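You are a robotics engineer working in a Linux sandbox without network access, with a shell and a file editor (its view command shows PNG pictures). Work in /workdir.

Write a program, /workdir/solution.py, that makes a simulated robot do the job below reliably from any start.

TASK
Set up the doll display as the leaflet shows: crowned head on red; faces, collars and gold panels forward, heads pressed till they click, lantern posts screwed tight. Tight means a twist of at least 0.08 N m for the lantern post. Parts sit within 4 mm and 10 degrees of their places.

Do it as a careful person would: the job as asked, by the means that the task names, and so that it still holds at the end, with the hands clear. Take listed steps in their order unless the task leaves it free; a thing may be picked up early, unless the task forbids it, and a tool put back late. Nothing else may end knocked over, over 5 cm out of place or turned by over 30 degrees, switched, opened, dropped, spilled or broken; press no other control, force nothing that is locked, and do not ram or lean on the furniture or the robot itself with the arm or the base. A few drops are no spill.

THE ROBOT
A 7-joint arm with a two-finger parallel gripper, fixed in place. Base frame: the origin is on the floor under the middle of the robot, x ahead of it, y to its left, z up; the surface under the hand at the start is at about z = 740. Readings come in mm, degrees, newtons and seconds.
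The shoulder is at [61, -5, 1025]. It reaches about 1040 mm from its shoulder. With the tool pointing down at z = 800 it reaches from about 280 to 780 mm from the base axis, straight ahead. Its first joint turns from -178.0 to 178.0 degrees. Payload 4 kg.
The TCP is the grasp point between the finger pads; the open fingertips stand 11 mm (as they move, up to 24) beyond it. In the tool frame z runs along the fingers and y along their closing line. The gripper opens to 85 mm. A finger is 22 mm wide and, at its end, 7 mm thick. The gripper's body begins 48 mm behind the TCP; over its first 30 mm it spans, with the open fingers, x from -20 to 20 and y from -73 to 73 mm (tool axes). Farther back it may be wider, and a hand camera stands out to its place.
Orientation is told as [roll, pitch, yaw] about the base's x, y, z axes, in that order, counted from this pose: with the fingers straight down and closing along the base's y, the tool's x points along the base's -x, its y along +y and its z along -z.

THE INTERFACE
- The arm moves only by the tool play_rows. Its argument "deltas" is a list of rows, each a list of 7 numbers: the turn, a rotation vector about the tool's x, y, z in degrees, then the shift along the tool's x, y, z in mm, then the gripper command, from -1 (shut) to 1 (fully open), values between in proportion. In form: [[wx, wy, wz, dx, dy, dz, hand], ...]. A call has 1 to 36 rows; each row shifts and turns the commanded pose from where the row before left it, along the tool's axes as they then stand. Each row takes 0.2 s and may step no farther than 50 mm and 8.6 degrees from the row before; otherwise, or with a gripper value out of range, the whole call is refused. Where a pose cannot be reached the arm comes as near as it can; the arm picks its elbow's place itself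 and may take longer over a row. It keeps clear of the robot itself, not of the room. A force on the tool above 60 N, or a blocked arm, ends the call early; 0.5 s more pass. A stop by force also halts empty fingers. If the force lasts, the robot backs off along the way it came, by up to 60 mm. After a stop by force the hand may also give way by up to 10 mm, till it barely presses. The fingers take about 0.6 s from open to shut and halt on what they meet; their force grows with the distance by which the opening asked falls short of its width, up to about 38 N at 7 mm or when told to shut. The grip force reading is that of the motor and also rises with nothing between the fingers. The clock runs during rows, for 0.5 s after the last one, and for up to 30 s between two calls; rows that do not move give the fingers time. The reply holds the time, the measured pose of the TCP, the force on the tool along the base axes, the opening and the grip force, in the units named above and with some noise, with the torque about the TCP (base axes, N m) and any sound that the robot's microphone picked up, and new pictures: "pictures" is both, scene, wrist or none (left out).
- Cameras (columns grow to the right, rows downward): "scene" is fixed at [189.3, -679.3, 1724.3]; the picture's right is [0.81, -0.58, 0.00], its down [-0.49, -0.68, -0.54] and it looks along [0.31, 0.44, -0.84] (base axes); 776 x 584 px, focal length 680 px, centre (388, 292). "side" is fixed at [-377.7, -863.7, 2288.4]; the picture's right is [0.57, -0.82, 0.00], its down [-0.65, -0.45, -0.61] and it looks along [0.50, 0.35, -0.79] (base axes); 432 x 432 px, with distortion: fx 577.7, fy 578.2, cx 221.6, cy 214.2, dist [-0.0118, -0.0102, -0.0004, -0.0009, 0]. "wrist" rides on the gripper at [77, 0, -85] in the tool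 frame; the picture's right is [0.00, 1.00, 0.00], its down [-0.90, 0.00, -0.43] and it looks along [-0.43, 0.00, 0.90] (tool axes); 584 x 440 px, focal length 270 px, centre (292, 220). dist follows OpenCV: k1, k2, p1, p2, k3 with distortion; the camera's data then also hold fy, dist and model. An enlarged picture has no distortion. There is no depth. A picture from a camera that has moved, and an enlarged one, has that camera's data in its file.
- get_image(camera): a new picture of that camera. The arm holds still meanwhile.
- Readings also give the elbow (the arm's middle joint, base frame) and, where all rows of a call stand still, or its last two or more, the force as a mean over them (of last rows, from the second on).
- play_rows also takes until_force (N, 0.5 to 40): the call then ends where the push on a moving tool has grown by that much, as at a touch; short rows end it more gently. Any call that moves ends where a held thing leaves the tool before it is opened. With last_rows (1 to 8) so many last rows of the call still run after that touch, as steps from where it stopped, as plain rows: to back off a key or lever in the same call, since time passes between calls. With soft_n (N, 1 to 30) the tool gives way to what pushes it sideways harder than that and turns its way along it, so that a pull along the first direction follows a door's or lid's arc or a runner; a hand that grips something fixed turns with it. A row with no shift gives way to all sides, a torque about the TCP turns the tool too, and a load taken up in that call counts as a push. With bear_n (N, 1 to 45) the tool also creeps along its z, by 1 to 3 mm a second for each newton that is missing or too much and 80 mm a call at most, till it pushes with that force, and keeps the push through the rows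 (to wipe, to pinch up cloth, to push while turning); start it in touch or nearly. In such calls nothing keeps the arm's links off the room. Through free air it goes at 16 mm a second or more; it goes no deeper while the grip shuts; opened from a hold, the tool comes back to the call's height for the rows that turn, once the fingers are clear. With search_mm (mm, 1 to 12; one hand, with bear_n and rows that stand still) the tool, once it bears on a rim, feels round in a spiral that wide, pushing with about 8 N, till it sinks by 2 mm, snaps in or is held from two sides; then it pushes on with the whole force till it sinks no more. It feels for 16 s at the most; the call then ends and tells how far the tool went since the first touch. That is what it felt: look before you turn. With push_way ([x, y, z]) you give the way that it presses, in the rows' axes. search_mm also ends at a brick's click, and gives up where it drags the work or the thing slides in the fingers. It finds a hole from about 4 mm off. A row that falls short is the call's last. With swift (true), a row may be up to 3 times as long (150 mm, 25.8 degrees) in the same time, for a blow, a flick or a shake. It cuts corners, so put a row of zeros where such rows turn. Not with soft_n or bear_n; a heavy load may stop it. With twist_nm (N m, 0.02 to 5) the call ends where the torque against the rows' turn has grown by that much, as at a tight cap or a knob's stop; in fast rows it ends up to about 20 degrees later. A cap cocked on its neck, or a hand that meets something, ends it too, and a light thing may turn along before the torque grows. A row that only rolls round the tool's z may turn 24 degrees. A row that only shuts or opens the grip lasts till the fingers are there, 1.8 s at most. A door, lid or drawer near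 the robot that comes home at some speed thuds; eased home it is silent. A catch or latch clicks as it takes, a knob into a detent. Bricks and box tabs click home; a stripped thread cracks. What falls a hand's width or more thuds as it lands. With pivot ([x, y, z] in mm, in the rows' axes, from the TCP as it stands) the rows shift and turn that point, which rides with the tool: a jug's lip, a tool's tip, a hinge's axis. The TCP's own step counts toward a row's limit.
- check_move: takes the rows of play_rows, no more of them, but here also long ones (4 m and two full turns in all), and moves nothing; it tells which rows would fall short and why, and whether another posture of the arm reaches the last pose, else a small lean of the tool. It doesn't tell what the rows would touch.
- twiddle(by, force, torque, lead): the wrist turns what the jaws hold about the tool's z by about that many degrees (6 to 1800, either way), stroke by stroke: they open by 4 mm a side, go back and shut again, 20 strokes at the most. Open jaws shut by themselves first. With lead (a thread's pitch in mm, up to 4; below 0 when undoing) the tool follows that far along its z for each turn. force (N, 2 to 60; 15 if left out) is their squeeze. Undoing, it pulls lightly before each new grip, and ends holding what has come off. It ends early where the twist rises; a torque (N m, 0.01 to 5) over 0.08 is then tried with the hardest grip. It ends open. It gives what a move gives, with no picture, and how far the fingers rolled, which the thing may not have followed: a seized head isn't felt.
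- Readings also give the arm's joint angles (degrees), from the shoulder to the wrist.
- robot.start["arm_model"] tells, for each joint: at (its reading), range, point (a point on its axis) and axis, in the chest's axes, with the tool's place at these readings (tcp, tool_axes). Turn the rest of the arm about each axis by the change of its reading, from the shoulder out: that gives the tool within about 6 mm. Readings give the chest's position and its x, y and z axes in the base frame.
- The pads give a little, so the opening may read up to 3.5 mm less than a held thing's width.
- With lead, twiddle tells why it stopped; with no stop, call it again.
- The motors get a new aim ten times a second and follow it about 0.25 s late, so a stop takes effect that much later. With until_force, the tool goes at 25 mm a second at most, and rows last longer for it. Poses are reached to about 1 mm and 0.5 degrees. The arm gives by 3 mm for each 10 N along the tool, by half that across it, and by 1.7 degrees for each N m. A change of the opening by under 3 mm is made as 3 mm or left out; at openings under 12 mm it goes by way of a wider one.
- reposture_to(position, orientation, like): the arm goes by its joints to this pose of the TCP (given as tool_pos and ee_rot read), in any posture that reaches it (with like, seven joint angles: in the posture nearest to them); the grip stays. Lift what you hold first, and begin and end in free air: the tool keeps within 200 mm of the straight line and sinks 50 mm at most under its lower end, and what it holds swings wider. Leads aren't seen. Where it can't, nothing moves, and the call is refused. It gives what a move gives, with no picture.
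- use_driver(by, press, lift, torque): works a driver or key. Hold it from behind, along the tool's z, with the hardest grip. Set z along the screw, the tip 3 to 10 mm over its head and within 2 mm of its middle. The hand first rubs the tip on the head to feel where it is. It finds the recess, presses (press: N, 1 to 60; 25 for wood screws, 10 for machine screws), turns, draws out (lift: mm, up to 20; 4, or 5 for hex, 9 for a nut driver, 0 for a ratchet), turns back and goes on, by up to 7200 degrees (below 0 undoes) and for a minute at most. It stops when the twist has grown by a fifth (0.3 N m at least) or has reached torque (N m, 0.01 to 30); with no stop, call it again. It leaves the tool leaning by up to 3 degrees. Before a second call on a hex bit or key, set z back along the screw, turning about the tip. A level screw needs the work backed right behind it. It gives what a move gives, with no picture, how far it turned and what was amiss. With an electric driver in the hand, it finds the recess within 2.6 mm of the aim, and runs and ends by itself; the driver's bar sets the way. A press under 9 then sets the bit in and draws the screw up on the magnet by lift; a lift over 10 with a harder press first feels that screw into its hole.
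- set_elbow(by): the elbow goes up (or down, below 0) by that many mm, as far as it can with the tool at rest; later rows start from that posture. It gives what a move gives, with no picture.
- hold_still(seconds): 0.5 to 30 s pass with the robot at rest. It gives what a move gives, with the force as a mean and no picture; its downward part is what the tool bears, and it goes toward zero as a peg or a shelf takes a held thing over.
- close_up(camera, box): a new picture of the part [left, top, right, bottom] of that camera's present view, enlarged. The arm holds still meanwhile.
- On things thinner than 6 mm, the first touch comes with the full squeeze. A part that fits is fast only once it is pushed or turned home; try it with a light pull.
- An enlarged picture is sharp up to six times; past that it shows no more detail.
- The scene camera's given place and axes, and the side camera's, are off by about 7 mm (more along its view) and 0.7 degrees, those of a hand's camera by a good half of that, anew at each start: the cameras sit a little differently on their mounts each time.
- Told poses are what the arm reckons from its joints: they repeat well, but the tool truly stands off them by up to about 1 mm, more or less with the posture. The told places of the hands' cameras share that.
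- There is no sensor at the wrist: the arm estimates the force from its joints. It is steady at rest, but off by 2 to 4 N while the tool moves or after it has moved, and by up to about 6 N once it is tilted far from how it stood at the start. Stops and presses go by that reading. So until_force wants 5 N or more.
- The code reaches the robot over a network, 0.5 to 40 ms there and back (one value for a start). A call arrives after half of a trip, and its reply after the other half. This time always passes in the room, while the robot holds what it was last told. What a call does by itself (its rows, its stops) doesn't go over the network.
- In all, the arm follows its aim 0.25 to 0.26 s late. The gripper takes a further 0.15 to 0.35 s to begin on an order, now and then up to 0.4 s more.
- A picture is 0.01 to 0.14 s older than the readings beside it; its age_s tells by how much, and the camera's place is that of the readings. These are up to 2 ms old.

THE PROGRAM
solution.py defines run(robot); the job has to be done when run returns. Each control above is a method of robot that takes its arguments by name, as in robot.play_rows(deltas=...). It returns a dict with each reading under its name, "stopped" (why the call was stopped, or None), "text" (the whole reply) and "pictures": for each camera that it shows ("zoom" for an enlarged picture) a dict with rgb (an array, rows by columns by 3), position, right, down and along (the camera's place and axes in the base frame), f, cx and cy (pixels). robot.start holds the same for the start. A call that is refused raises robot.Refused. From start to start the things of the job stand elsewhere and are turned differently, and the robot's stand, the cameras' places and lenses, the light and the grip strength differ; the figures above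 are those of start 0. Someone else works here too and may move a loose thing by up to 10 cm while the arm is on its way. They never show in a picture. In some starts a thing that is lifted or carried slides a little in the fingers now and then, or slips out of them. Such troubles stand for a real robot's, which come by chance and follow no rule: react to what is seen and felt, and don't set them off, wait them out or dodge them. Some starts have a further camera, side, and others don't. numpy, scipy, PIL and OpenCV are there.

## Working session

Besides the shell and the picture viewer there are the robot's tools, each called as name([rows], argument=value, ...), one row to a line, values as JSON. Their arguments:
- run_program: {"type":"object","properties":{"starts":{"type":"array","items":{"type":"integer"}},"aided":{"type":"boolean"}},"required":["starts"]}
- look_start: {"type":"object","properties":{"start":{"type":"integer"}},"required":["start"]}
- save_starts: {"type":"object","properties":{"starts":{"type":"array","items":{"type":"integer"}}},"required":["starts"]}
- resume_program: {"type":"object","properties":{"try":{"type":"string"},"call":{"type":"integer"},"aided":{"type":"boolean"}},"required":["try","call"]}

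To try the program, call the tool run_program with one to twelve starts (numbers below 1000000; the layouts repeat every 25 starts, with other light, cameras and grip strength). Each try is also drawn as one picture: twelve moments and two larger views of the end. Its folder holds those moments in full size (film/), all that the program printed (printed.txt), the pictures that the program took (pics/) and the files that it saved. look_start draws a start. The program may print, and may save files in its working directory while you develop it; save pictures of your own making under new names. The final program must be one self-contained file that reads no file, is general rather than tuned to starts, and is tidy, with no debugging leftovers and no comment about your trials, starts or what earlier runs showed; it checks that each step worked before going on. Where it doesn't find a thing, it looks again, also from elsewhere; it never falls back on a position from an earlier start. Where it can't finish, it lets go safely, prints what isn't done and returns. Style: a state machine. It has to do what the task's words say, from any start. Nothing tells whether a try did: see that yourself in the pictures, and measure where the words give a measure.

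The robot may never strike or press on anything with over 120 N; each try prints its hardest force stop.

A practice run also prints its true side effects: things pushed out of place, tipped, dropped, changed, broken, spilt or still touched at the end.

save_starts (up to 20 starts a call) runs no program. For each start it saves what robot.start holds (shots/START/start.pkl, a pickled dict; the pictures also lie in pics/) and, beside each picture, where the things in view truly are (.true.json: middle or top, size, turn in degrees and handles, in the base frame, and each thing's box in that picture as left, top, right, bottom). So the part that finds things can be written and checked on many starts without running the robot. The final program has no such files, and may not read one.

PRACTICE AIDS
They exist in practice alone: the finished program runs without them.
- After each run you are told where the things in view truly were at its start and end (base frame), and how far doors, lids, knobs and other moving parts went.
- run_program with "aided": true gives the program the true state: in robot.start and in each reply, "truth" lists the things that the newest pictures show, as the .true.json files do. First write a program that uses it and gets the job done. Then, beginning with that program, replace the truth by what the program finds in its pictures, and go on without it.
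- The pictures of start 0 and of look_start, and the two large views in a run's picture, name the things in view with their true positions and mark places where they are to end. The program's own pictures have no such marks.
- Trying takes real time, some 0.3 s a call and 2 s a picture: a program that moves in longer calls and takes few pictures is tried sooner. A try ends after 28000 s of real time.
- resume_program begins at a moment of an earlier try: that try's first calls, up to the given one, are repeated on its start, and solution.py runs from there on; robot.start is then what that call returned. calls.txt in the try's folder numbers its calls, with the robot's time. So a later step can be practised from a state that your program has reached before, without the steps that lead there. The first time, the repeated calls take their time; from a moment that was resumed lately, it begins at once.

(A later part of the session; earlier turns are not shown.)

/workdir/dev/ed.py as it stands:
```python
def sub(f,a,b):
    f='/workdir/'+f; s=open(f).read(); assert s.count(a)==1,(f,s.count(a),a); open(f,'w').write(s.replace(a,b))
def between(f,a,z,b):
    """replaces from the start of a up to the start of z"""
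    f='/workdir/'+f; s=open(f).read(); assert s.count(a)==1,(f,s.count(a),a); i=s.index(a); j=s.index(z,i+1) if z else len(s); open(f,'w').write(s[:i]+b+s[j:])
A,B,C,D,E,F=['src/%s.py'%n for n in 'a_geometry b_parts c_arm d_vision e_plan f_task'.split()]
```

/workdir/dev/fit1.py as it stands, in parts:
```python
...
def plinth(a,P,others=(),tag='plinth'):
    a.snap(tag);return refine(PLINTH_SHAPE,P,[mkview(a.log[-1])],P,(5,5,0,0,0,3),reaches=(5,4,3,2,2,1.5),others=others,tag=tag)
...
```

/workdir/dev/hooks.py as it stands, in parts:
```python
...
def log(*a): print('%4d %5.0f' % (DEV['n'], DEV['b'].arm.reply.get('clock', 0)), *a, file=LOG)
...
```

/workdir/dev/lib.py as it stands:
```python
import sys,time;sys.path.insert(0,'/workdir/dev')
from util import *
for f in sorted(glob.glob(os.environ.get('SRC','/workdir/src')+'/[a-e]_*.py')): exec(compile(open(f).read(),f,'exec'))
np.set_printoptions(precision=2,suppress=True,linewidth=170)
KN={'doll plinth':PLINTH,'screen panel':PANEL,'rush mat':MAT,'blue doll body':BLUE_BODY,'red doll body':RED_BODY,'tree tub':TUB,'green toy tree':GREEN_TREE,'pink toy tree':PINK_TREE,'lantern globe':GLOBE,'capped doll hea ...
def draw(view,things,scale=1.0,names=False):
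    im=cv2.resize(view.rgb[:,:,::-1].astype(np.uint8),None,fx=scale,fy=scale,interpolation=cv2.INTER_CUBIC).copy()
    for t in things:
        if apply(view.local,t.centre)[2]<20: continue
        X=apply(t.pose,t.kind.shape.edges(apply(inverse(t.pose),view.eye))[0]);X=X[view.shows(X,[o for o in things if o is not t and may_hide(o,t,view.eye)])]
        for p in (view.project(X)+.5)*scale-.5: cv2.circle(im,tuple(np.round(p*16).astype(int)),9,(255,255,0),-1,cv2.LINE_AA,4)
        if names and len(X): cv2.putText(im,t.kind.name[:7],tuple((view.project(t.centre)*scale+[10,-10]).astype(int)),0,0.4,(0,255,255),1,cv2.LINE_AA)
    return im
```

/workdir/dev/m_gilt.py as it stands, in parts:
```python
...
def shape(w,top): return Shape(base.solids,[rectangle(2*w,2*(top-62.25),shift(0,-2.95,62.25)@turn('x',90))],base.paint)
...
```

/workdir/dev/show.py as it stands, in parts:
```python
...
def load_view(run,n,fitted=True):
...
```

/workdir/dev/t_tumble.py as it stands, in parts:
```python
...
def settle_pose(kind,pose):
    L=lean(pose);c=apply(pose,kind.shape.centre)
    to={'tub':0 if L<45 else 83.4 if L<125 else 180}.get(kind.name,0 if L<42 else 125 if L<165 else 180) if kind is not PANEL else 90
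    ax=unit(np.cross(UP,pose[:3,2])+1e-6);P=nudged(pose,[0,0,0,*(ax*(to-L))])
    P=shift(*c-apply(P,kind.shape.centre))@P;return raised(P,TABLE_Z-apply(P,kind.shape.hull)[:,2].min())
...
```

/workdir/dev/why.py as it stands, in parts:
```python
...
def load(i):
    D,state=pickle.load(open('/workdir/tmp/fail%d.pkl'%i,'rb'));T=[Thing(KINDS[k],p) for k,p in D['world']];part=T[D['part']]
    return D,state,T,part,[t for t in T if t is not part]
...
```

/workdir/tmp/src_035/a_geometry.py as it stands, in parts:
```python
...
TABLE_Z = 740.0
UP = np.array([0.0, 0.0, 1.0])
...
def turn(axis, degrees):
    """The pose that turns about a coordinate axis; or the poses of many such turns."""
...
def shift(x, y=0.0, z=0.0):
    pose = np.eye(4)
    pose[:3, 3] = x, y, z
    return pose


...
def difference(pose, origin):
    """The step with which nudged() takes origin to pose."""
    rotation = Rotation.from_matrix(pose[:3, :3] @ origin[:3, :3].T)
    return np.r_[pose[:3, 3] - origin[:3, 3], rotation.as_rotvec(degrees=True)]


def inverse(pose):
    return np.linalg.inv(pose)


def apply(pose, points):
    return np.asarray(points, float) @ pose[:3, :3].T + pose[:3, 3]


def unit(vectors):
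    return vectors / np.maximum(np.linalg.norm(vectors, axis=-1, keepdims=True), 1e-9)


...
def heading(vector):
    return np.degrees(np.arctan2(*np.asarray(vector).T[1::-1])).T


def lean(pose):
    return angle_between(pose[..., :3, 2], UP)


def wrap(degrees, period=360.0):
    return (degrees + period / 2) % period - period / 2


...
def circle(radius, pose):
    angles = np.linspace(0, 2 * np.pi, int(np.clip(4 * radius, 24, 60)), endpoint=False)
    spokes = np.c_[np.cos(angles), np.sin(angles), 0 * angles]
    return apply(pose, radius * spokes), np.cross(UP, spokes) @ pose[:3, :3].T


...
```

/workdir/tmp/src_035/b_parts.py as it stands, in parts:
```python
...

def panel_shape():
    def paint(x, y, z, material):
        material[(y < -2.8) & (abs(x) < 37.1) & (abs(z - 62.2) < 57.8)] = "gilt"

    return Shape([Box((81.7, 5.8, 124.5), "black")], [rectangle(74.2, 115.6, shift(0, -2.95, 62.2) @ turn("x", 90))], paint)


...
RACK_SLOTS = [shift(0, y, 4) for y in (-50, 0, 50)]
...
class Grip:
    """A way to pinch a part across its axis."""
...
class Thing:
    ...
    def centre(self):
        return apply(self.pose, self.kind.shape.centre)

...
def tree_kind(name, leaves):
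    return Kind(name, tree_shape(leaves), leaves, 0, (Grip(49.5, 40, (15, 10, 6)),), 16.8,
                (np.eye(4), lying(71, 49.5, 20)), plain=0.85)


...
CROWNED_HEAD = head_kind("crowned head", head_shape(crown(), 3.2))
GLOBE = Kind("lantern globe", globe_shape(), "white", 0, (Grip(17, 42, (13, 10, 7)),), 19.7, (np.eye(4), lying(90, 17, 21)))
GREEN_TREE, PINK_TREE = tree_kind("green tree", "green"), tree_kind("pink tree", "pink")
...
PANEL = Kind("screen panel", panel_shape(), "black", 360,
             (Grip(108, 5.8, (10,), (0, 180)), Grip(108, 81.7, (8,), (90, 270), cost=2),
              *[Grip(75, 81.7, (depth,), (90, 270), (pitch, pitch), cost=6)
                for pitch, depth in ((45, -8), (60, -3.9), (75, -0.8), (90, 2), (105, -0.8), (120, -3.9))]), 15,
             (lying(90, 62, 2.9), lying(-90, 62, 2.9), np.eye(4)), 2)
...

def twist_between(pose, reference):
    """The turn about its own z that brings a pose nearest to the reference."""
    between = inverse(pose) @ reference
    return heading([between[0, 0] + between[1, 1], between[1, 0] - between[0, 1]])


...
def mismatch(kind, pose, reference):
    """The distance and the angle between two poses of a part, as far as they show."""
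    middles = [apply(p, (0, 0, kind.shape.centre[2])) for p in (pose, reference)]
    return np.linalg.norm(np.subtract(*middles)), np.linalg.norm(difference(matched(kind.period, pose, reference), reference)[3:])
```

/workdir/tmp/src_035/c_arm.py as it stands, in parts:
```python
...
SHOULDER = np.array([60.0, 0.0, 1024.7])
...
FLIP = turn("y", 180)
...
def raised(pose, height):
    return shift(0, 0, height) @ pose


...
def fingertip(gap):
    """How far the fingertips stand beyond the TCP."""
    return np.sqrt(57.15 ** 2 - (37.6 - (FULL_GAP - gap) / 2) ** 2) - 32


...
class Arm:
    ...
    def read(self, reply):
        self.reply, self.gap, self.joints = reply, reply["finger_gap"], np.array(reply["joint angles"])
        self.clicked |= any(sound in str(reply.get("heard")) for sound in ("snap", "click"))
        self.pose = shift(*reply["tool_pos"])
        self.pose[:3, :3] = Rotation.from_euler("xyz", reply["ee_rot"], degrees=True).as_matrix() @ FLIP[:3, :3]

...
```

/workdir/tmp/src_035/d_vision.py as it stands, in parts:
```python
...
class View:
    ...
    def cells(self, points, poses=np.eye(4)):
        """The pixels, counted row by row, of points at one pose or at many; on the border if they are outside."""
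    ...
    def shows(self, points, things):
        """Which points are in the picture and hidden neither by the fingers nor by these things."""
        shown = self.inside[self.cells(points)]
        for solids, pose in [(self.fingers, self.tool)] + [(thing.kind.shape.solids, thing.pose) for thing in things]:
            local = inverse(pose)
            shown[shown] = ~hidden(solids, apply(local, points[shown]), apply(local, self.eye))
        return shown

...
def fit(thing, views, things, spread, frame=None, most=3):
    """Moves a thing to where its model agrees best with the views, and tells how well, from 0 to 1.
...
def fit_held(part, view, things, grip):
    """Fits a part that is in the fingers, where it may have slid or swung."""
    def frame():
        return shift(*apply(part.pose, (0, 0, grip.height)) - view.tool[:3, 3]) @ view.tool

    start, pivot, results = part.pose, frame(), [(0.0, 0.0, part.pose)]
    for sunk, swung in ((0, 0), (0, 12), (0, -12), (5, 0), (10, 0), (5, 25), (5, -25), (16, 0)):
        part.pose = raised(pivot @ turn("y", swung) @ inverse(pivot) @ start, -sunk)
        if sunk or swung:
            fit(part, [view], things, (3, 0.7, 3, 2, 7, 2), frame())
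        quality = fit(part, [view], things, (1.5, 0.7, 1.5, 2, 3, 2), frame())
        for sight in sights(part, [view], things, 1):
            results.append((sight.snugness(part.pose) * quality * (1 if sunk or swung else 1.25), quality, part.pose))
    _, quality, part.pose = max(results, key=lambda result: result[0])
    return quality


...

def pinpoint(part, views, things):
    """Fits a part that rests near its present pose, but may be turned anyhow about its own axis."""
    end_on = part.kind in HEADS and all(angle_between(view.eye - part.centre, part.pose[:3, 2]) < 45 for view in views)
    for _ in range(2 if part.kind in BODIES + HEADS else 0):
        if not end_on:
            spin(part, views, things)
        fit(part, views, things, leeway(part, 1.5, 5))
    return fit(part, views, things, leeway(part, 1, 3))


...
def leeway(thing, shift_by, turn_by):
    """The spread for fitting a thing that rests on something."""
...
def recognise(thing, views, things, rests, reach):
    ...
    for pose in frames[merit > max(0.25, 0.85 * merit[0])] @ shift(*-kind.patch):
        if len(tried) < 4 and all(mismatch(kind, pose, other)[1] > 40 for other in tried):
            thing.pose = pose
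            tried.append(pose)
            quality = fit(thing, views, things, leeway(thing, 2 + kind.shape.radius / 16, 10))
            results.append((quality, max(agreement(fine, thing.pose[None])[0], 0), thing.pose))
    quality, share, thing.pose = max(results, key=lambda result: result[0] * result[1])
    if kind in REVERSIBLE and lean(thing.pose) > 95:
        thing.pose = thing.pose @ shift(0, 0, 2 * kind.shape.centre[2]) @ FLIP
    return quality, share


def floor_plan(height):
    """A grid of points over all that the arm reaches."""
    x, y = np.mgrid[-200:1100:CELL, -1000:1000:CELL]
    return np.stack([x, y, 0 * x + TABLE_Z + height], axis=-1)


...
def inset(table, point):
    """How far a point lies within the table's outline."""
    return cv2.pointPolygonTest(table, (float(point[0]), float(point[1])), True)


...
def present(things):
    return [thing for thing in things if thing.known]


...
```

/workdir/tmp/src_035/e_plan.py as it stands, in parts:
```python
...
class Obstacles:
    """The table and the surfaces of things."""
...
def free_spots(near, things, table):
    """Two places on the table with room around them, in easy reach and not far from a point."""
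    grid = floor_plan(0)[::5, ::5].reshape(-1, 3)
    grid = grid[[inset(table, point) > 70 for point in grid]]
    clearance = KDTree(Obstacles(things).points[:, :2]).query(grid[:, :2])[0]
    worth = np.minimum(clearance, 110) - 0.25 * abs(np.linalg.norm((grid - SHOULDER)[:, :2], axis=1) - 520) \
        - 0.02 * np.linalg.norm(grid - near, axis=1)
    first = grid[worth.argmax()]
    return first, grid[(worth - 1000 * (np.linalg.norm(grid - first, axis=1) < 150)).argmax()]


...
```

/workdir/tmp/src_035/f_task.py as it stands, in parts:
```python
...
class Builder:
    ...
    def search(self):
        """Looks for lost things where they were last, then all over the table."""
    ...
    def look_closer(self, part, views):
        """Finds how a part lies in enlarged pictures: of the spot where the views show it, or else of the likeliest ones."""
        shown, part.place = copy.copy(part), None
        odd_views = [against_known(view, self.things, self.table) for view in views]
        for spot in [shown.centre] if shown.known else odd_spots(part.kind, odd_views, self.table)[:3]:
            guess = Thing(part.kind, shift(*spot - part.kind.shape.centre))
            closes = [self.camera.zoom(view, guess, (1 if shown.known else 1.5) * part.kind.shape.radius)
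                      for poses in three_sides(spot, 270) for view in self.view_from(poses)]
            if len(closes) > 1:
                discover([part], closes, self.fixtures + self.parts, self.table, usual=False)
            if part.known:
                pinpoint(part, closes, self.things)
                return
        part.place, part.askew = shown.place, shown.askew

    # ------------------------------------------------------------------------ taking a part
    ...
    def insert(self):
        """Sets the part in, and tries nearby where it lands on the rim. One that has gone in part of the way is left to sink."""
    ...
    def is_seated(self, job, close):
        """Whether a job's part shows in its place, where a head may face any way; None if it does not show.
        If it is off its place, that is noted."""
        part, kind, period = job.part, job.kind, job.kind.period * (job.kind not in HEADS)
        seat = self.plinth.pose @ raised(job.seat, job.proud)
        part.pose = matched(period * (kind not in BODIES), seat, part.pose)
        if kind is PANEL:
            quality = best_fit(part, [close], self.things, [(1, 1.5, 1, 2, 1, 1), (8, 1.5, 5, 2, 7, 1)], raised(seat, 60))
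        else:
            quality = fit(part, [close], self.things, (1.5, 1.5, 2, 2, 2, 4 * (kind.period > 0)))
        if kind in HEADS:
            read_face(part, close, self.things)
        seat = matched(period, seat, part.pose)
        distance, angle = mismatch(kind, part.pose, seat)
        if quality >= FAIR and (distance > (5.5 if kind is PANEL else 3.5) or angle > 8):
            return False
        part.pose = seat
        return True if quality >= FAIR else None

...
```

View /tmp/s.png

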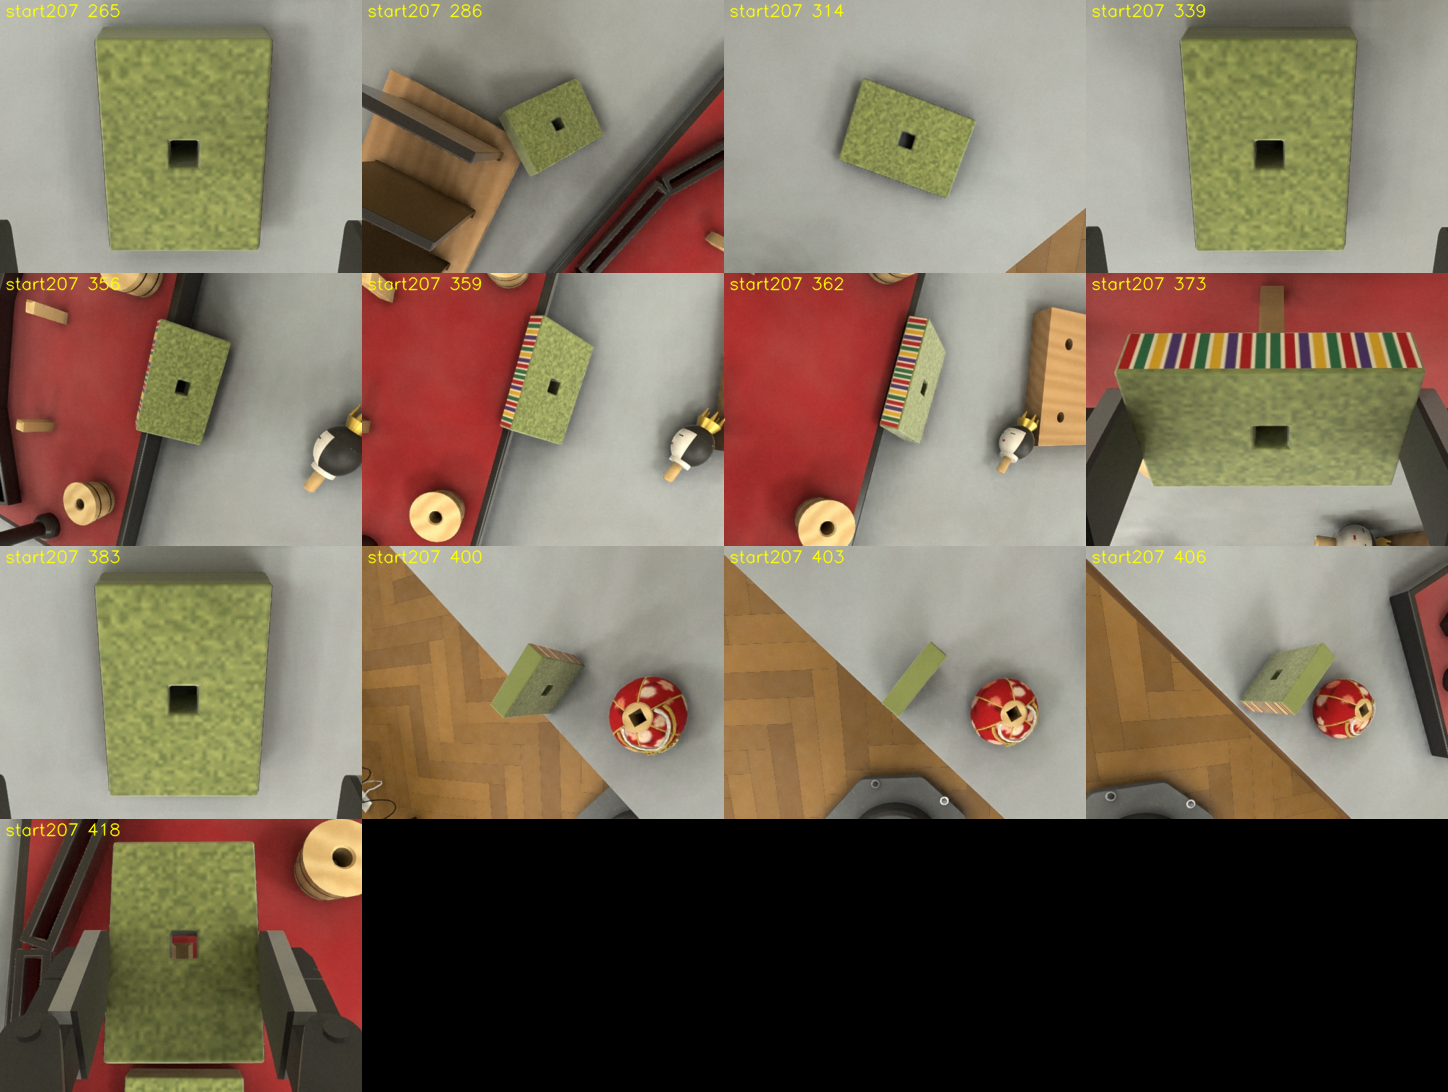

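```bash
cd /workdir; python - <<'E'
import sys;sys.path.insert(0,'dev')
from ed import *
sub(B,'''def panel_shape():''','''BLOSSOMS = ((-22.5, 79.3), (-8.9, 78.3), (-1.0, 94.1), (14.6, 91.2), (24.4, 108.9))      # on a panel's gold face


def panel_shape():''')
sub(B,'''def twist_between(pose, reference):''','''def upended(thing):
    """The pose in which a part stands on its head in the same place."""
    return thing.pose @ shift(0, 0, 2 * thing.kind.shape.centre[2]) @ FLIP


def twist_between(pose, reference):''')
sub(D,'''        thing.pose = thing.pose @ shift(0, 0, 2 * kind.shape.centre[2]) @ FLIP
''','''        thing.pose = upended(thing)
''')
sub(D,'''def pinpoint(part, views, things):''','''def read_blossoms(panel, views, things):
    """Turns a panel end for end, if the views show its blossoms on what is taken for its lower half."""
    petals = np.vstack([circle(3, shift(x, -3.2, z) @ turn("x", 90))[0] for x, z in BLOSSOMS])
    others, votes = [thing for thing in things if thing is not panel], []
    for view in views:
        for sign, pose in ((1, panel.pose), (-1, upended(panel))):
            points = apply(pose, petals)
            shown = view.shows(points, others) & (unit(points - view.eye) @ pose[:3, 1] > 0.2)
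            yellow = view.colours[..., 2].ravel()[view.cells(points[shown])] > 0.45
            votes += list(np.where(yellow, -sign, sign))
    if sum(votes) < -0.3 * max(len(votes), len(petals)):
        panel.pose = upended(panel)


def pinpoint(part, views, things):''')
sub(D,'''    return fit(part, views, things, leeway(part, 1, 3))
''','''    quality = fit(part, views, things, leeway(part, 1, 3))
    if part.kind is PANEL:
        read_blossoms(part, views, things)
    return quality
''')
sub(D,'''    """Fits a part that is in the fingers, where it may have slid or swung."""''','''    """Fits a part that is in the fingers, where it may have slid or swung, or been drawn into the palm."""''')
sub(D,'''    for sunk, swung in ((0, 0), (0, 12), (0, -12), (5, 0), (10, 0), (5, 25), (5, -25), (16, 0)):
        part.pose = raised(pivot @ turn("y", swung) @ inverse(pivot) @ start, -sunk)
        if sunk or swung:
''','''    slides = ((0, 0), (0, 12), (0, -12), (5, 0), (10, 0), (5, 25), (5, -25), (16, 0))
    guesses = [raised(pivot @ turn("y", swung), -sunk) for sunk, swung in slides] + [pivot @ shift(0, 0, -30)]
    for moved, guess in enumerate(guesses):
        part.pose = guess @ inverse(pivot) @ start
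        if moved:
''')
sub(D,"quality * (1 if sunk or swung else 1.25)","quality * (1 if moved else 1.25)")
sub(E,'''    """Two places on the table with room around them, in easy reach and not far from a point."""
    grid = floor_plan(0)[::5, ::5].reshape(-1, 3)
    grid = grid[[inset(table, point) > 70 for point in grid]]
    clearance = KDTree(Obstacles(things).points[:, :2]).query(grid[:, :2])[0]
    worth = np.minimum(clearance, 110) - 0.25 * abs(np.linalg.norm((grid - SHOULDER)[:, :2], axis=1) - 520) \\
        - 0.02 * np.linalg.norm(grid - near, axis=1)
''','''    """Two places on the table with room around them, well within its edges, in easy reach and not far from a point."""
    grid = floor_plan(0)[::5, ::5].reshape(-1, 3)
    margin = np.array([inset(table, point) for point in grid])
    grid, margin = grid[margin > 70], margin[margin > 70]
    clearance = KDTree(Obstacles(things).points[:, :2]).query(grid[:, :2])[0]
    worth = np.minimum(clearance, 110) + 0.4 * np.minimum(margin, 200) - 0.02 * np.linalg.norm(grid - near, axis=1) \\
        - 0.25 * abs(np.linalg.norm((grid - SHOULDER)[:, :2], axis=1) - 520)
''')
sub(F,'''            if part.known:
                pinpoint(part, closes, self.things)
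''','''            if part.known:
                if part.kind is PANEL and part in self.last_seen:
                    part.pose = min(part.pose, upended(part), key=lambda pose: mismatch(PANEL, pose, self.last_seen[part].pose)[1])
                pinpoint(part, closes, self.things)
''')
sub(F,'''        """Finds how a part lies in enlarged pictures: of the spot where the views show it, or else of the likeliest ones."""''',
'''        """Finds how a part lies in enlarged pictures: of the spot where the views show it, or else of the likeliest ones.
        A panel that hides its blossoms is taken to have fallen over the shortest way."""''')
sub(F,'''        seat = self.plinth.pose @ raised(job.seat, job.proud)
''','''        if lean(part.pose) > 90:
            return False
        seat = self.plinth.pose @ raised(job.seat, job.proud)
''')
sub(F,'''(8, 1.5, 5, 2, 7, 1)], raised(seat, 60))
''','''(8, 1.5, 5, 2, 7, 1)], raised(seat, 60))
            read_blossoms(part, [close], self.things)
''')
E
sed -n '/^def circle/,/^def /p;/^def difference/,/^def /p' src/a_geometry.py
cat > dev/t_bloss.py <<'E'
from show import *
import re
bad=0;N=0;und=0
for run in sys.argv[1:]:
    fits=pickle.load(open('/workdir/runs/%s/v/fits.pkl'%run,'rb'));out=[]
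    for n in sorted({i for i,name,_,_ in fits if name=='screen panel'}):
        v,T=load_view(run,n);p=[t for t in v.fitted if t.kind is PANEL]
        if not p: continue
        p=p[0];P=p.pose.copy();read_blossoms(p,[v],present(T));a=not np.allclose(P,p.pose,atol=1e-3)
        p.pose=P;p.pose=upended(p);Q=p.pose.copy();read_blossoms(p,[v],present(T));b=not np.allclose(Q,p.pose,atol=1e-3)
        out.append('%d%s'%(n,'FLIP' if a else '+' if b else '?'))
    print(run,' '.join(out))
E
cd dev; python t_bloss.py $(cd ../runs; ls -d 036_start* 034_start375 035_start3*)
```

```text
def difference(pose, origin):
    """The step with which nudged() takes origin to pose."""
    rotation = Rotation.from_matrix(pose[:3, :3] @ origin[:3, :3].T)
    return np.r_[pose[:3, 3] - origin[:3, 3], rotation.as_rotvec(degrees=True)]


def inverse(pose):
def circle(radius, pose):
    angles = np.linspace(0, 2 * np.pi, int(np.clip(4 * radius, 24, 60)), endpoint=False)
    spokes = np.c_[np.cos(angles), np.sin(angles), 0 * angles]
    return apply(pose, radius * spokes), np.cross(UP, spokes) @ pose[:3, :3].T


class Box:
    """A block that stands on the origin of its pose."""

    def __init__(self, size, material, pose=np.eye(4), crisp=True):
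        self.half = np.asarray(size, float) / 2
        self.material, self.crisp = material, crisp
        self.pose = pose @ shift(0, 0, self.half[2])
        self.local = inverse(self.pose)
        self.centre, self.radius = self.pose[:3, 3], np.linalg.norm(self.half)
        self.corners = self.half * np.array(list(itertools.product((-1, 1), repeat=3)))

    def contains(self, points):
        return (np.abs(apply(self.local, points)) < self.half - 0.3).all(axis=-1)

    def surface(self, spacing):
        """Rows of point, normal and area; and the material of each row."""
        rows = []
        for k in range(3):
            i, j = (k + 1) % 3, (k + 2) % 3
            counts = np.ceil(2 * self.half / spacing).astype(int)
            u, v = np.meshgrid(*[((np.arange(counts[n]) + 0.5) / counts[n] * 2 - 1) * self.half[n] for n in (i, j)])
            for side in (-1, 1):
                face = np.zeros((u.size, 7))
                face[:, i], face[:, j], face[:, k], face[:, 3 + k] = u.ravel(), v.ravel(), side * self.half[k], side
                face[:, 6] = 4 * self.half[i] * self.half[j] / u.size
                rows.append(face)
        rows = np.vstack(rows)
        rows[:, :3], rows[:, 3:6] = apply(self.pose, rows[:, :3]), rows[:, 3:6] @ self.pose[:3, :3].T
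        return rows, [self.material] * len(rows)

    def edges(self, eye):
        x, y, z = self.half
        lines = [rectangle(2 * x, 2 * y, self.pose @ shift(0, 0, h)) for h in (-z, z)]
        return lines + [outline(apply(self.pose, [(i, j, -z), (i, j, z)]), closed=False) for i in (-x, x) for j in (-y, y)]


class Lathe:
    """A solid of revolution. Each row of its profile, from the bottom up, is a radius, a height
    and the material of the band that begins there."""

    def __init__(self, profile, pose=np.eye(4), crisp=True):
        self.corners = np.array([row[:2] for row in profile], float)
        self.materials = [row[2] for row in profile[:-1]]
        self.pose, self.local, self.crisp = pose, inverse(pose), crisp
        along = unit(np.diff(self.corners, axis=0))
        self.normals = np.c_[along[:, 1], -along[:, 0]]
        low, high = self.corners[:, 1].min(), self.corners[:, 1].max()
        self.centre = apply(pose, [0, 0, (low + high) / 2])
        self.radius = np.hypot(self.corners[:, 0].max(), (high - low) / 2)
        self.rim = self.bands(2.0)

    def contains(self, points):
        local = apply(self.local, points)
        return np.hypot(local[..., 0], local[..., 1]) + 0.3 < np.interp(
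            local[..., 2], self.corners[:, 1] + np.linspace(0.3, -0.3, len(self.corners)) * (self.corners[:, 0] == 0),
            self.corners[:, 0], left=0, right=0)

    def bands(self, spacing):
        """Rows of radius, height, normal (two columns), length and band along the profile."""
        rows = []
        for k, (a, b) in enumerate(zip(self.corners, self.corners[1:])):
            length = np.linalg.norm(b - a)
            count = int(np.ceil(length / spacing))
            rows += [[*(a + (b - a) * (n + 0.5) / count), *self.normals[k], length / count, k] for n in range(count)]
        return np.array(rows)

    def surface(self, spacing):
        rows, materials = [], []
        for r, z, out, up, length, band in self.bands(spacing):
            count = int(np.ceil(2 * np.pi * r / spacing))
            angles = (np.arange(count) + z) * 2 * np.pi / count
            c, s, one = np.cos(angles), np.sin(angles), np.ones(count)
            rows.append(np.c_[r * c, r * s, z * one, out * c, out * s, up * one, 2 * np.pi * r * length / count * one])
            materials += [self.materials[int(band)]] * count
        rows = np.vstack(rows)
        rows[:, :3], rows[:, 3:6] = apply(self.pose, rows[:, :3]), rows[:, 3:6] @ self.pose[:3, :3].T
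        return rows, materials

    def edges(self, eye):
        """The sharp rings, and the limb as it is seen from the eye."""
        sharp = np.sum(self.normals[1:] * self.normals[:-1], axis=1) < 0.9
        lines = [circle(r, self.pose @ shift(0, 0, z)) for r, z in self.corners[1:-1][sharp]]
        eye = apply(self.local, eye)
        angles = np.linspace(0, 2 * np.pi, 61)[:, None]
        r, z, out, up = self.rim[:, :4].T
        c, s, one = np.cos(angles), np.sin(angles), np.ones_like(angles)
        grid = np.stack([r * c, r * s, z * one, out * c, out * s, up * one], axis=-1)
        facing = np.sum(grid[..., 3:] * (eye - grid[..., :3]), axis=-1)
        smooth = np.sum(self.rim[1:, 2:4] * self.rim[:-1, 2:4], axis=1) >= 0.9
        for a, b, allowed in ((np.s_[:-1], np.s_[1:], True), (np.s_[:, :-1], np.s_[:, 1:], smooth)):
            crossing = (facing[a] * facing[b] < 0) & allowed
            share = (facing[a][crossing] / (facing[a] - facing[b])[crossing])[:, None]
            limb = grid[a][crossing] * (1 - share) + grid[b][crossing] * share
            tangents = unit(np.cross(limb[:, 3:], eye - limb[:, :3]))
            lines.append((apply(self.pose, limb[:, :3]), tangents @ self.pose[:3, :3].T))
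        return lines


def rod(radius, height, material, pose=np.eye(4), chamfer=0.01, crisp=True):
034_start375 38? 57+ 61? 79+ 83? 126? 186? 215FLIP 216FLIP 224FLIP 230? 231? 251FLIP 259FLIP 270? 292FLIP 295+ 296+ 297FLIP
035_start382 38? 65? 66? 84+ 87? 105+ 108? 125+ 128+ 129+ 130+
035_start390 38? 68FLIP 75FLIP 86FLIP 90? 126? 127? 135? 142? 143? 176? 177? 194FLIP 217? 245+ 252+ 259+ 260+ 267+ 293+ 301? 307? 308? 311FLIP 312FLIP 314FLIP 315FLIP 323FLIP 332? 333? 351FLIP 354FLIP 355FLIP 356FLIP
035_start396 39? 42? 72FLIP 81FLIP 91FLIP 95? 124+ 133+ 140? 141? 159+ 162? 190FLIP 198FLIP 205FLIP 206FLIP 214FLIP 256FLIP 257FLIP 264FLIP 270? 271? 291+ 292+ 300+ 309? 310? 327+ 330FLIP 331+ 332+
036_start200 465? 483+ 487? 506+ 510? 528+ 537+ 538+ 539+
036_start202 477? 493+ 496? 518+ 521? 538+ 547+ 548+ 549+
036_start204 474? 492+ 495? 511+ 514? 532+ 541+ 542+ 543+
036_start205 
036_start207 694? 697? 705? 715+ 719? 737+ 740? 770? 771? 773? 774? 798FLIP 799FLIP 807FLIP 817? 820? 840FLIP 849+ 850+ 851FLIP
036_start208 462? 480+ 483? 501+ 505? 524+ 533+ 534+ 535+
036_start210 535? 555+ 559? 576+ 580? 598+ 607+ 608+ 609+
036_start212 460? 478+ 482? 500+ 504? 523+ 532+ 533+ 534+
036_start215 506? 514? 517? 526+ 530? 550+ 553? 573+ 582+ 583+ 584+
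036_start217 441? 459+ 462? 479+ 482? 499+ 508+ 509+ 510+
036_start221 554? 557? 575+ 578? 596+ 599? 624? 642? 645? 663? 664? 685+ 694+ 695+ 696+
036_start223 452? 459? 469+ 472? 490+ 493? 511+ 520+ 521+ 522+
```

```bash
cd /workdir/dev; cat > t_held.py <<'E'
from show import *
import re
for run in sys.argv[1:]:
    out=[]
    for line in open('/workdir/runs/%s/log.txt'%run):
        m=re.search(r'fit_held (.*) q=([0-9.]*) view \[(\d+)\]',line)
        if not m: continue
        n=int(m[3]);v,T=load_view(run,n,False);p=[t for t in T if isinstance(t.holder,FakeArm)][0]
        before=p.place.copy();h=apply(inverse(p.place),(0,0,fingertip(v.gap)-10))[2]
        q=fit_held(p,v,present(T),Grip(h,v.gap,(10,)))
        d=apply(p.place,(0,0,h))-apply(before,(0,0,h));a=difference(p.place,before)[4]
        if np.linalg.norm(d)>3 or abs(a)>5 or q<.5: out.append('%d %s q%.2f(%s) %s %.0f'%(n,m[1],q,m[2],d.round(0),a))
    print(run,out)
E
(python t_held.py 036_start205 036_start207 036_start200 036_start202 036_start204 036_start208 & python t_held.py 036_start210 036_start212 036_start215 036_start217 036_start221 036_start223; wait)
```

```text
036_start210 []
036_start212 []
036_start215 ['493 pink tree q0.68(0.67) [ 0. -0. -5.] -0']
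036_start217 ['389 lantern globe q0.50(0.5) [-0. -0.  0.] 0']
036_start221 ['51 tub q0.88(0.87) [ 1.  0. -5.] 4']
036_start223 ['402 lantern globe q0.50(0.5) [-0. -0.  0.] -0']
036_start205 ['398 green tree q0.61(0.28) [ -3.  -0. -33.] -6', '402 green tree q0.47(0.43) [  2.  -0. -29.] -0', '405 green tree q0.70(0.49) [  8.   0. -24.] 9']
036_start207 ['525 crowned head q0.68(0.69) [0. 1. 4.] 1', '606 green tree q0.57(0.4) [ -2.   0. -31.] 1', '610 green tree q0.70(0.45) [  6.  -0. -26.] 20', '613 green tree q0.68(0.59) [  9.  -0. -24.] 16', '616 green tree q0.51(0.5) [-1.  0. -2.] -9', '620 green tree q0.53(0.55) [2. 0. 1.] 13', '623 green tree q0.47(0.46) [ 0. -0. -0.] -1']
036_start200 []
036_start202 []
036_start204 []
036_start208 []
```

```bash
cd /workdir; python - <<'E'
import sys;sys.path.insert(0,'dev')
from ed import *
sub(B,"Grip(49.5, 40, (15, 10, 6))","Grip(49.5, 40, (12, 9, 6))")
sub(B,"Grip(17, 42, (13, 10, 7))","Grip(17, 42, (12, 9, 7))")
E
cat dev/t_tumble.py; cat dev/dry.py
```

```text
from dry import *
def settle_pose(kind,pose):
    L=lean(pose);c=apply(pose,kind.shape.centre)
    to={'tub':0 if L<45 else 83.4 if L<125 else 180}.get(kind.name,0 if L<42 else 125 if L<165 else 180) if kind is not PANEL else 90
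    ax=unit(np.cross(UP,pose[:3,2])+1e-6);P=nudged(pose,[0,0,0,*(ax*(to-L))])
    P=shift(*c-apply(P,kind.shape.centre))@P;return raised(P,TABLE_Z-apply(P,kind.shape.hull)[:,2].min())
def search(self):
    for t,s in self.last_seen.items(): t.place=settle_pose(t.kind,s.pose);self.notes.append('(%d->%d)'%(lean(s.pose),lean(t.place)))
    self.last_seen.clear();return self.choose
Builder.search=search;Builder.inspect=lambda s:None
cases={'panel':(16,90),'panel0':(14,90),'body':(7,125),'body180':(6,180),'tub':(1,180)}
for name in sys.argv[1].split(','):
  for i in map(int,sys.argv[2:]):
    b=build(i);k,L=cases[name];rng=np.random.default_rng(i);t0=time.process_time()
    for j in b.jobs[:k+1]:
        j.part=next(p for p in b.parts if p.kind is j.kind and p not in [o.part for o in b.jobs])
        if j is not b.jobs[k]: j.part.holder,j.part.place,j.done,j.placed=b.plinth,j.seat,True,True
    for j in b.jobs[k+1:]: j.done=True
    p=b.jobs[k].part;others=[t for t in b.things if t is not p];tree=KDTree(Obstacles(others).points[:,:2]);p.holder=None
    for _ in range(500):
        P=shift(*(b.plinth.pose[:3,3]+np.r_[rng.uniform(-260,260,2),0]))@turn('z',rng.uniform(0,360))@turn('x',L)@turn('z',rng.choice([0,180]) if p.kind is PANEL else rng.uniform(0,360))
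        p.place=raised(P,TABLE_Z-apply(P,p.kind.shape.hull)[:,2].min())
        if tree.query(Obstacles([p]).points[:,:2])[0].min()>12 and inset(b.table,p.centre)>40 and 300<np.linalg.norm((p.centre-SHOULDER)[:2])<780: break
    r=np.linalg.norm((p.centre-SHOULDER)[:2]);import builtins;pr=builtins.print;builtins.print=lambda *a,**k:None
    b.run();builtins.print=pr;notes=[n if (c:=b.notes.count(n))==1 else '%s x%d'%(n,c) for n in dict.fromkeys(b.notes)]
    print(name,i,'ok' if b.jobs[k].done else 'FAIL','r %d cpu %d'%(r,time.process_time()-t0),'least',b.arm.robot.least[0],'|','; '.join(notes)[:200],flush=True)
"""dry.py [seed] layouts... : the state machine on a kinematic robot with perfect sight. seed>0 scatters the loose parts anew"""
import os;os.environ['OMP_NUM_THREADS']=os.environ['OPENBLAS_NUM_THREADS']='1'
import sys,glob,pickle,time,traceback
for f in sorted(glob.glob('/workdir/src/[a-f]_*.py')): exec(compile(open(f).read(),f,'exec'))
np.set_printoptions(precision=1,suppress=True,linewidth=170)
KINDS={k.name:k for k in list(globals().values()) if isinstance(k,Kind)}
WORLDS=pickle.load(open('/workdir/tmp/worlds.pkl','rb'));RNG=np.random.default_rng(0);VERBOSE=os.environ.get('V')
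class Fake:
    class Refused(Exception): pass
    def __init__(s):
        s.T=tool_at((540,0,1110),180,20);s.gap=85;s.clock=0;s.rolled=0;s.least=(99,'');s.start=s.rep()
    def rep(s,**k):
        return {'clock':s.clock,'tool_pos':list(s.T[:3,3]),'ee_rot':list(Rotation.from_matrix((s.T@FLIP)[:3,:3]).as_euler('xyz',degrees=True)),'contact_force':[0,0,0],'torque':[0,0,0.3*(s.gap<25 and s.rolled>2*1500)],'finger_gap':s.gap,'joint angles':list(np.insert(posture(s.T),2,0)),'stopped':None,**k}
    def play_rows(s,deltas,until_force=None,**k):
        b=s.b;s.clock+=.5;others=Obstacles([t for t in b.things if t is not b.job.part])
        for d in deltas:
            assert np.linalg.norm(d[3:6])<=50 and (np.linalg.norm(d[:3])<=8.6 or (np.abs(d[:2]).max()<1e-3 and abs(d[2])<=24)),d
            T=s.T@motion(np.r_[d[3:6],d[:3]]);q=posture(T);s.clock+=.2
            if q[2]<3 or q[2]>147 or q[4]>119 or abs(q[5])>180: return s.rep(**{'out of reach':1})
            if b.state=='slot_in' and until_force and not getattr(s,'dip',0)==b.job.states+1000*id(b.job): s.dip=b.job.states+1000*id(b.job);b.lean=round(lean(T@b.job.part.place))
            s.T=T;s.gap=(d[6]+1)*42.5
            if s.gap<1: s.gap=POST.grips[0].width if b.state=='screw' else b.transfer.grip.width
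            s.rolled=(s.rolled+np.linalg.norm(d[:3]))*(b.state=='screw')
            s.least=min(s.least,(round(float(others.arm_room(T,s.gap)),1),b.state+' '+b.job.kind.name))
            if until_force and b.holding and b.state!='put_down':
                h=(T@b.job.part.place)[2,3]-b.goal.pose[2,3]-b.job.kind.proud*(b.goal.holder is b.plinth and until_force<15)
                if h<0: s.T=raised(T,-h);return s.rep(stopped='force',heard='snap' if until_force>15 else None)
        return s.rep()
    def set_elbow(s,by): return s.rep()
    def reposture_to(s,position,orientation,like=None): s.T=shift(*position);s.T[:3,:3]=Rotation.from_euler('xyz',orientation,degrees=True).as_matrix()@FLIP[:3,:3];return s.rep()
def jiggle(t,s): t.pose=t.pose if t.holder is not None and not isinstance(t.holder,Arm) else nudged(t.pose,RNG.normal(size=6)*s)
def fit(*a,**k): return 0.8
def fit_held(part,*a): jiggle(part,[.4,.4,.4,.5,.5,.3]);return .8
Camera.wide=Camera.zoom=lambda *a:None
Builder.look_round=lambda s:None
Builder.refresh=lambda s,t,v:t and jiggle(t,[.3,.3,0,0,0,.1])
Builder.identify=lambda s,t,v:jiggle(t,[.5,.5,0,0,0,.3])
Builder.is_seated=lambda *a:True
def spin(*a): pass
_fv=front_views;FV=[]
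def front_views(t,*a):
    r=_fv(t,*a);d=(inverse(t.pose)@r[0]@CAMERA)[:3,3]-t.kind.shape.centre;FV.append('%d@%d'%(angle_between(d,UP),bearing(*d[:2])));return r
def wrap_state(name):
    f=getattr(Builder,name)
    def g(self):
        self.state=name
        try: r=f(self)
        except Exception as e:
            self.notes.append('!%s %s: %s'%(name,self.job.kind.name,e))
            if not isinstance(e,Trouble): traceback.print_exc()
            if not hasattr(self,'first'): self.first=1;pickle.dump((dump(self),name),open('/workdir/tmp/fail%d.pkl'%self.layout,'wb'))
            raise
        if name=='plan' and (self.goal is None or r==self.put_down): self.notes.append('put_down' if self.holding else 'pluck')
        elif name=='plan':
            tr=self.transfer;t=[round(180-lean(p@tr.grasp)) for p in (self.job.part.pose,tr.goal)]
            if VERBOSE: print(self.job.kind.name,self.goal.holder and self.goal.holder.kind.name,t,'cost %.1f'%tr.cost,tr.gaps)
        if name=='slot_in': self.notes.append('lean %d%s'%(self.lean,'w'*(self.transfer.grip.width>50)))
        if name=='release' and self.goal.holder is not self.plinth: self.notes.append('park %s %s'%(self.job.kind.name[-5:],self.goal.holder.kind.name if self.goal.holder else round(lean(self.goal.pose))))
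        return r
    setattr(Builder,name,g)
for n in 'choose plan approach grip carry insert slot_in press release verify adjust_head put_down screw recover inspect give_up'.split(): wrap_state(n)
def dump(b):
    T=b.fixtures+b.parts
    return dict(world=[(t.kind.name,t.pose) for t in T],part=b.job.part and T.index(b.job.part),seat=b.job.seat,aim=b.arm.aim,gap=b.arm.gap,table=b.table,holding=b.holding,transfer=b.transfer and (b.transfer.grasp,b.transfer.goal,b.transfer.gaps))
def build(i,seed=0):
    w,table,_=WORLDS[i];r=Fake();b=r.b=Builder(r);b.table,b.set_up,b.notes,b.layout=table,True,[],i;b.survey=b.choose;w=list(w);rng=np.random.default_rng(seed*100+i)
    for t in b.fixtures+b.parts:
        if t.kind is not PANEL: k=[n for n,_ in w].index(t.kind.name);t.place=w.pop(k)[1]
    b.jobs[-3:] = sorted(b.jobs[-3:], key=lambda job: job.seat[0, 3] * apply(inverse(b.plinth.pose), SHOULDER)[0])
    for t in b.parts if seed else ():
        if t.kind is not PANEL:
            P=t.place;others=KDTree(Obstacles([o for o in b.things if o is not t]).points[:,:2])
            for _ in range(30):
                t.place=nudged(P,[*rng.uniform(-60,60,2),0,0,0,rng.uniform(-180,180)]);pts=apply(t.place,t.kind.shape.hull)
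                if others.query(Obstacles([t]).points[:,:2])[0].min()>15 and inset(table,t.centre)>40 and 270<np.linalg.norm((t.centre-SHOULDER)[:2])<800: break
            else: t.place=P
    return b
if __name__=='__main__':
    seed=int(sys.argv[1]);print_=print
    for i in map(int,sys.argv[2:]):
        b=build(i,seed);t0=time.process_time();print=print_ if VERBOSE else lambda *a,**k:None
        b.run();print=print_;notes=[n if (c:=b.notes.count(n))==1 else '%s x%d'%(n,c) for n in dict.fromkeys(b.notes)]
        print(i,'ok' if all(j.done for j in b.jobs) else 'FAIL','sim %d cpu %d'%(b.arm.robot.clock,time.process_time()-t0),'least',*b.arm.robot.least,'|','; '.join(notes),'front',*FV,flush=True);FV.clear()
```

```bash
cd /workdir/dev; python - <<'E'
s=open('t_tumble.py').read()
s=s.replace("cases={","cases={'slot1':(14,-1),'slot2':(15,-1),'slot3':(16,-1),'rack':(16,-2),'stand':(16,180),")
s=s.replace("    r=np.linalg.norm((p.centre-SHOULDER)[:2]);import","""    if L==-1: p.holder,p.place=b.plinth,b.jobs[k].seat;p.pose=upended(p)
    if L==-2: p.holder,p.place=b.rack,RACK_SLOTS[1];p.pose=upended(p)
    r=np.linalg.norm((p.centre-SHOULDER)[:2]);import""")
s=s.replace("def settle_pose(kind,pose):\n","def settle_pose(kind,pose):\n    if kind is PANEL and abs(lean(pose)-90)>3: return topple(pose)\n")
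s=s.replace("def search(self):","""def topple(pose):
    s=np.sign(pose[2,1]*(1 if lean(pose)<90 else 1)) or 1;y=unit(pose[:3,1]*[1,1,0])
    top=-s*y*(1 if lean(pose)<90 else -1);P=np.eye(4);P[:3,2]=top;P[:3,1]=s*UP;P[:3,0]=np.cross(P[:3,1],P[:3,2])
    P=shift(*apply(pose,PANEL.shape.centre)-40*s*y-apply(P,PANEL.shape.centre))@P;return raised(P,TABLE_Z-apply(P,PANEL.shape.hull)[:,2].min())
def search(self):""")
open('t_tumble.py','w').write(s)
E
(timeout 500 python t_tumble.py slot2,rack 0 3 6 7 15 21 24 & timeout 500 python t_tumble.py slot3,stand 0 3 6 7 15 21 24; wait) 2>&1 | cut -c1-260
```

```text
slot3 0 ok r 562 cpu 2 least 0.3 | pluck; put_down; (88->89); lean 5 x2; park panel rack
slot3 3 ok r 578 cpu 1 least 1.0 | pluck; put_down; (89->89); lean 5
slot3 6 ok r 569 cpu 3 least 1.0 | pluck; put_down; (92->90); lean 5 x2; park panel rack
slot2 0 FAIL r 572 cpu 9 least 1.0 | pluck x13; put_down x13; (90->90) x7; (89->90) x6
slot2 3 ok r 589 cpu 1 least 1.0 | pluck; put_down; (89->90); lean 5
slot3 7 ok r 549 cpu 4 least 0.0 | pluck; put_down; (93->90); park panel 90; lean 5w; park panel rack; lean 4
slot2 6 ok r 657 cpu 3 least 1.0 | pluck; put_down; (92->90); lean 5 x2; park panel rack
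slot3 15 ok r 610 cpu 3 least 1.0 | pluck; put_down; (92->90); lean 5 x2; park panel rack
slot2 7 ok r 631 cpu 3 least 1.0 | pluck; put_down; (89->89); lean 5 x2; park panel rack
slot2 15 ok r 693 cpu 3 least 1.0 | pluck; put_down; (90->90); lean 5 x2; park panel rack
slot3 21 FAIL r 648 cpu 6 least 1.0 | pluck; put_down; (93->90); !plan screen panel: there is no room to grasp it x10; (90->90) x9
slot2 21 ok r 733 cpu 4 least 1.0 | pluck; put_down; (89->90); lean 5; park panel rack; lean 4
slot3 24 ok r 663 cpu 2 least 1.0 | pluck; put_down; (88->89); lean 5; park panel rack; lean 4
stand 0 ok r 689 cpu 1 least -0.5 | park panel 90; lean 5w; park panel rack; lean 5
slot2 24 ok r 642 cpu 1 least 1.0 | pluck; put_down; (90->90); lean 5
stand 3 ok r 371 cpu 1 least 0.8 | pluck; put_down; (95->90); park panel 0; lean 5
rack 0 ok r 556 cpu 1 least 0.8 | pluck; put_down; (95->90); lean 8w; park panel rack; lean 5
stand 6 ok r 437 cpu 1 least -1.2 | park panel 90; lean 8w; park panel rack; lean 5
rack 3 ok r 611 cpu 1 least 1.0 | pluck; put_down; (90->90); lean 5
stand 7 ok r 470 cpu 1 least -0.3 | park panel 90; lean 8w; park panel rack; lean 5
rack 6 ok r 662 cpu 1 least -1.1 | park panel 90; lean 8w; park panel rack; lean 5
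stand 15 ok r 447 cpu 1 least 0.8 | pluck; put_down; (102->90); park panel 0; lean 5
rack 7 ok r 669 cpu 1 least 0.2 | park panel 90; lean 5w; park panel rack; lean 5
stand 21 ok r 711 cpu 1 least -0.5 | park panel 90; park panel 0; lean 5
rack 15 ok r 684 cpu 1 least 0.8 | pluck; put_down; (107->90); park panel 0; lean 4
stand 24 ok r 512 cpu 1 least 1.0 | pluck; put_down; (92->90); lean 5; park panel rack; lean 4
rack 21 FAIL r 580 cpu 9 least 1.0 | pluck x13; put_down x13; (90->90) x8; (90->89) x2; (89->90) x3
rack 24 ok r 626 cpu 2 least 0.8 | pluck; put_down; (95->90); lean 5w; park panel rack; lean 4
```

```bash
cd /workdir/dev; cat > /tmp/dbg.py <<'E'
import sys;sys.path.insert(0,'/workdir/dev');sys.argv=['x',sys.argv[1],sys.argv[2]]
src=open('/workdir/dev/t_tumble.py').read()
src=src.replace("self.notes.append('(%d->%d)'%(lean(s.pose),lean(t.place)))","self.notes.append('(%d->%d)'%(lean(s.pose),lean(t.place)));sys.stderr.write('lies %s top %d rel %d gold %s near %d\\n'%(t.centre,heading(t.pose[:3,2]),wrap(heading(t.pose[:3,2])-heading(t.centre-SHOULDER),360),t.pose[2,1]<0,KDTree(Obstacles(self.others).points[:,:2]).query(Obstacles([t]).points[:,:2])[0].min()))")
exec(src)
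print([(t.kind.name,t.centre.round()) for t in b.fixtures])
E
python /tmp/dbg.py slot2 0 2>&1 | cut -c1-200 | uniq | sed -n '1,5p;$p'; python /tmp/dbg.py rack 21 2>&1 | cut -c1-200 | sed -n '1,5p;$p'; python /tmp/dbg.py slot3 21 2>&1 | cut -c1-200 | sed -n '1,3p;$p'
```

```text
lies [507.7 366.7 780.9] top -60 rel -99 gold True near 43
lies [498.3 379.  780.9] top -150 rel 169 gold False near 97
lies [498.3 379.  780.9] top -149 rel 169 gold False near 97
lies [498.3 379.  780.9] top -150 rel 169 gold False near 97
lies [498.3 379.  780.9] top -149 rel 169 gold False near 97
[('plinth', array([560., -25., 767.])), ('rack', array([574., 214., 753.])), ('block', array([ 594., -279.,  750.])), ('leaflet', array([ 818., -464.,  866.]))]
lies [560.  127.3 780.9] top -90 rel -104 gold True near 22
lies [518.1 -80.  780.9] top 179 rel -170 gold False near 56
lies [518.1 -80.  780.9] top -179 rel -170 gold False near 56
lies [518.1 -80.  780.9] top 179 rel -170 gold False near 56
lies [518.1 -80.  780.9] top 179 rel -170 gold False near 56
[('plinth', array([764.,  40., 767.])), ('rack', array([567., 283., 753.])), ('block', array([ 647., -231.,  750.])), ('leaflet', array([ 872., -333.,  870.]))]
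lies [560.  -37.3 742.9] top -179 rel -175 gold False near 0
lies [560.  -37.3 742.9] top -179 rel -175 gold False near 0
lies [560.  -37.3 742.9] top -179 rel -175 gold False near 0
[('plinth', array([764.,  40., 767.])), ('rack', array([567., 283., 753.])), ('block', array([ 647., -231.,  750.])), ('leaflet', array([ 872., -333.,  870.]))]
```

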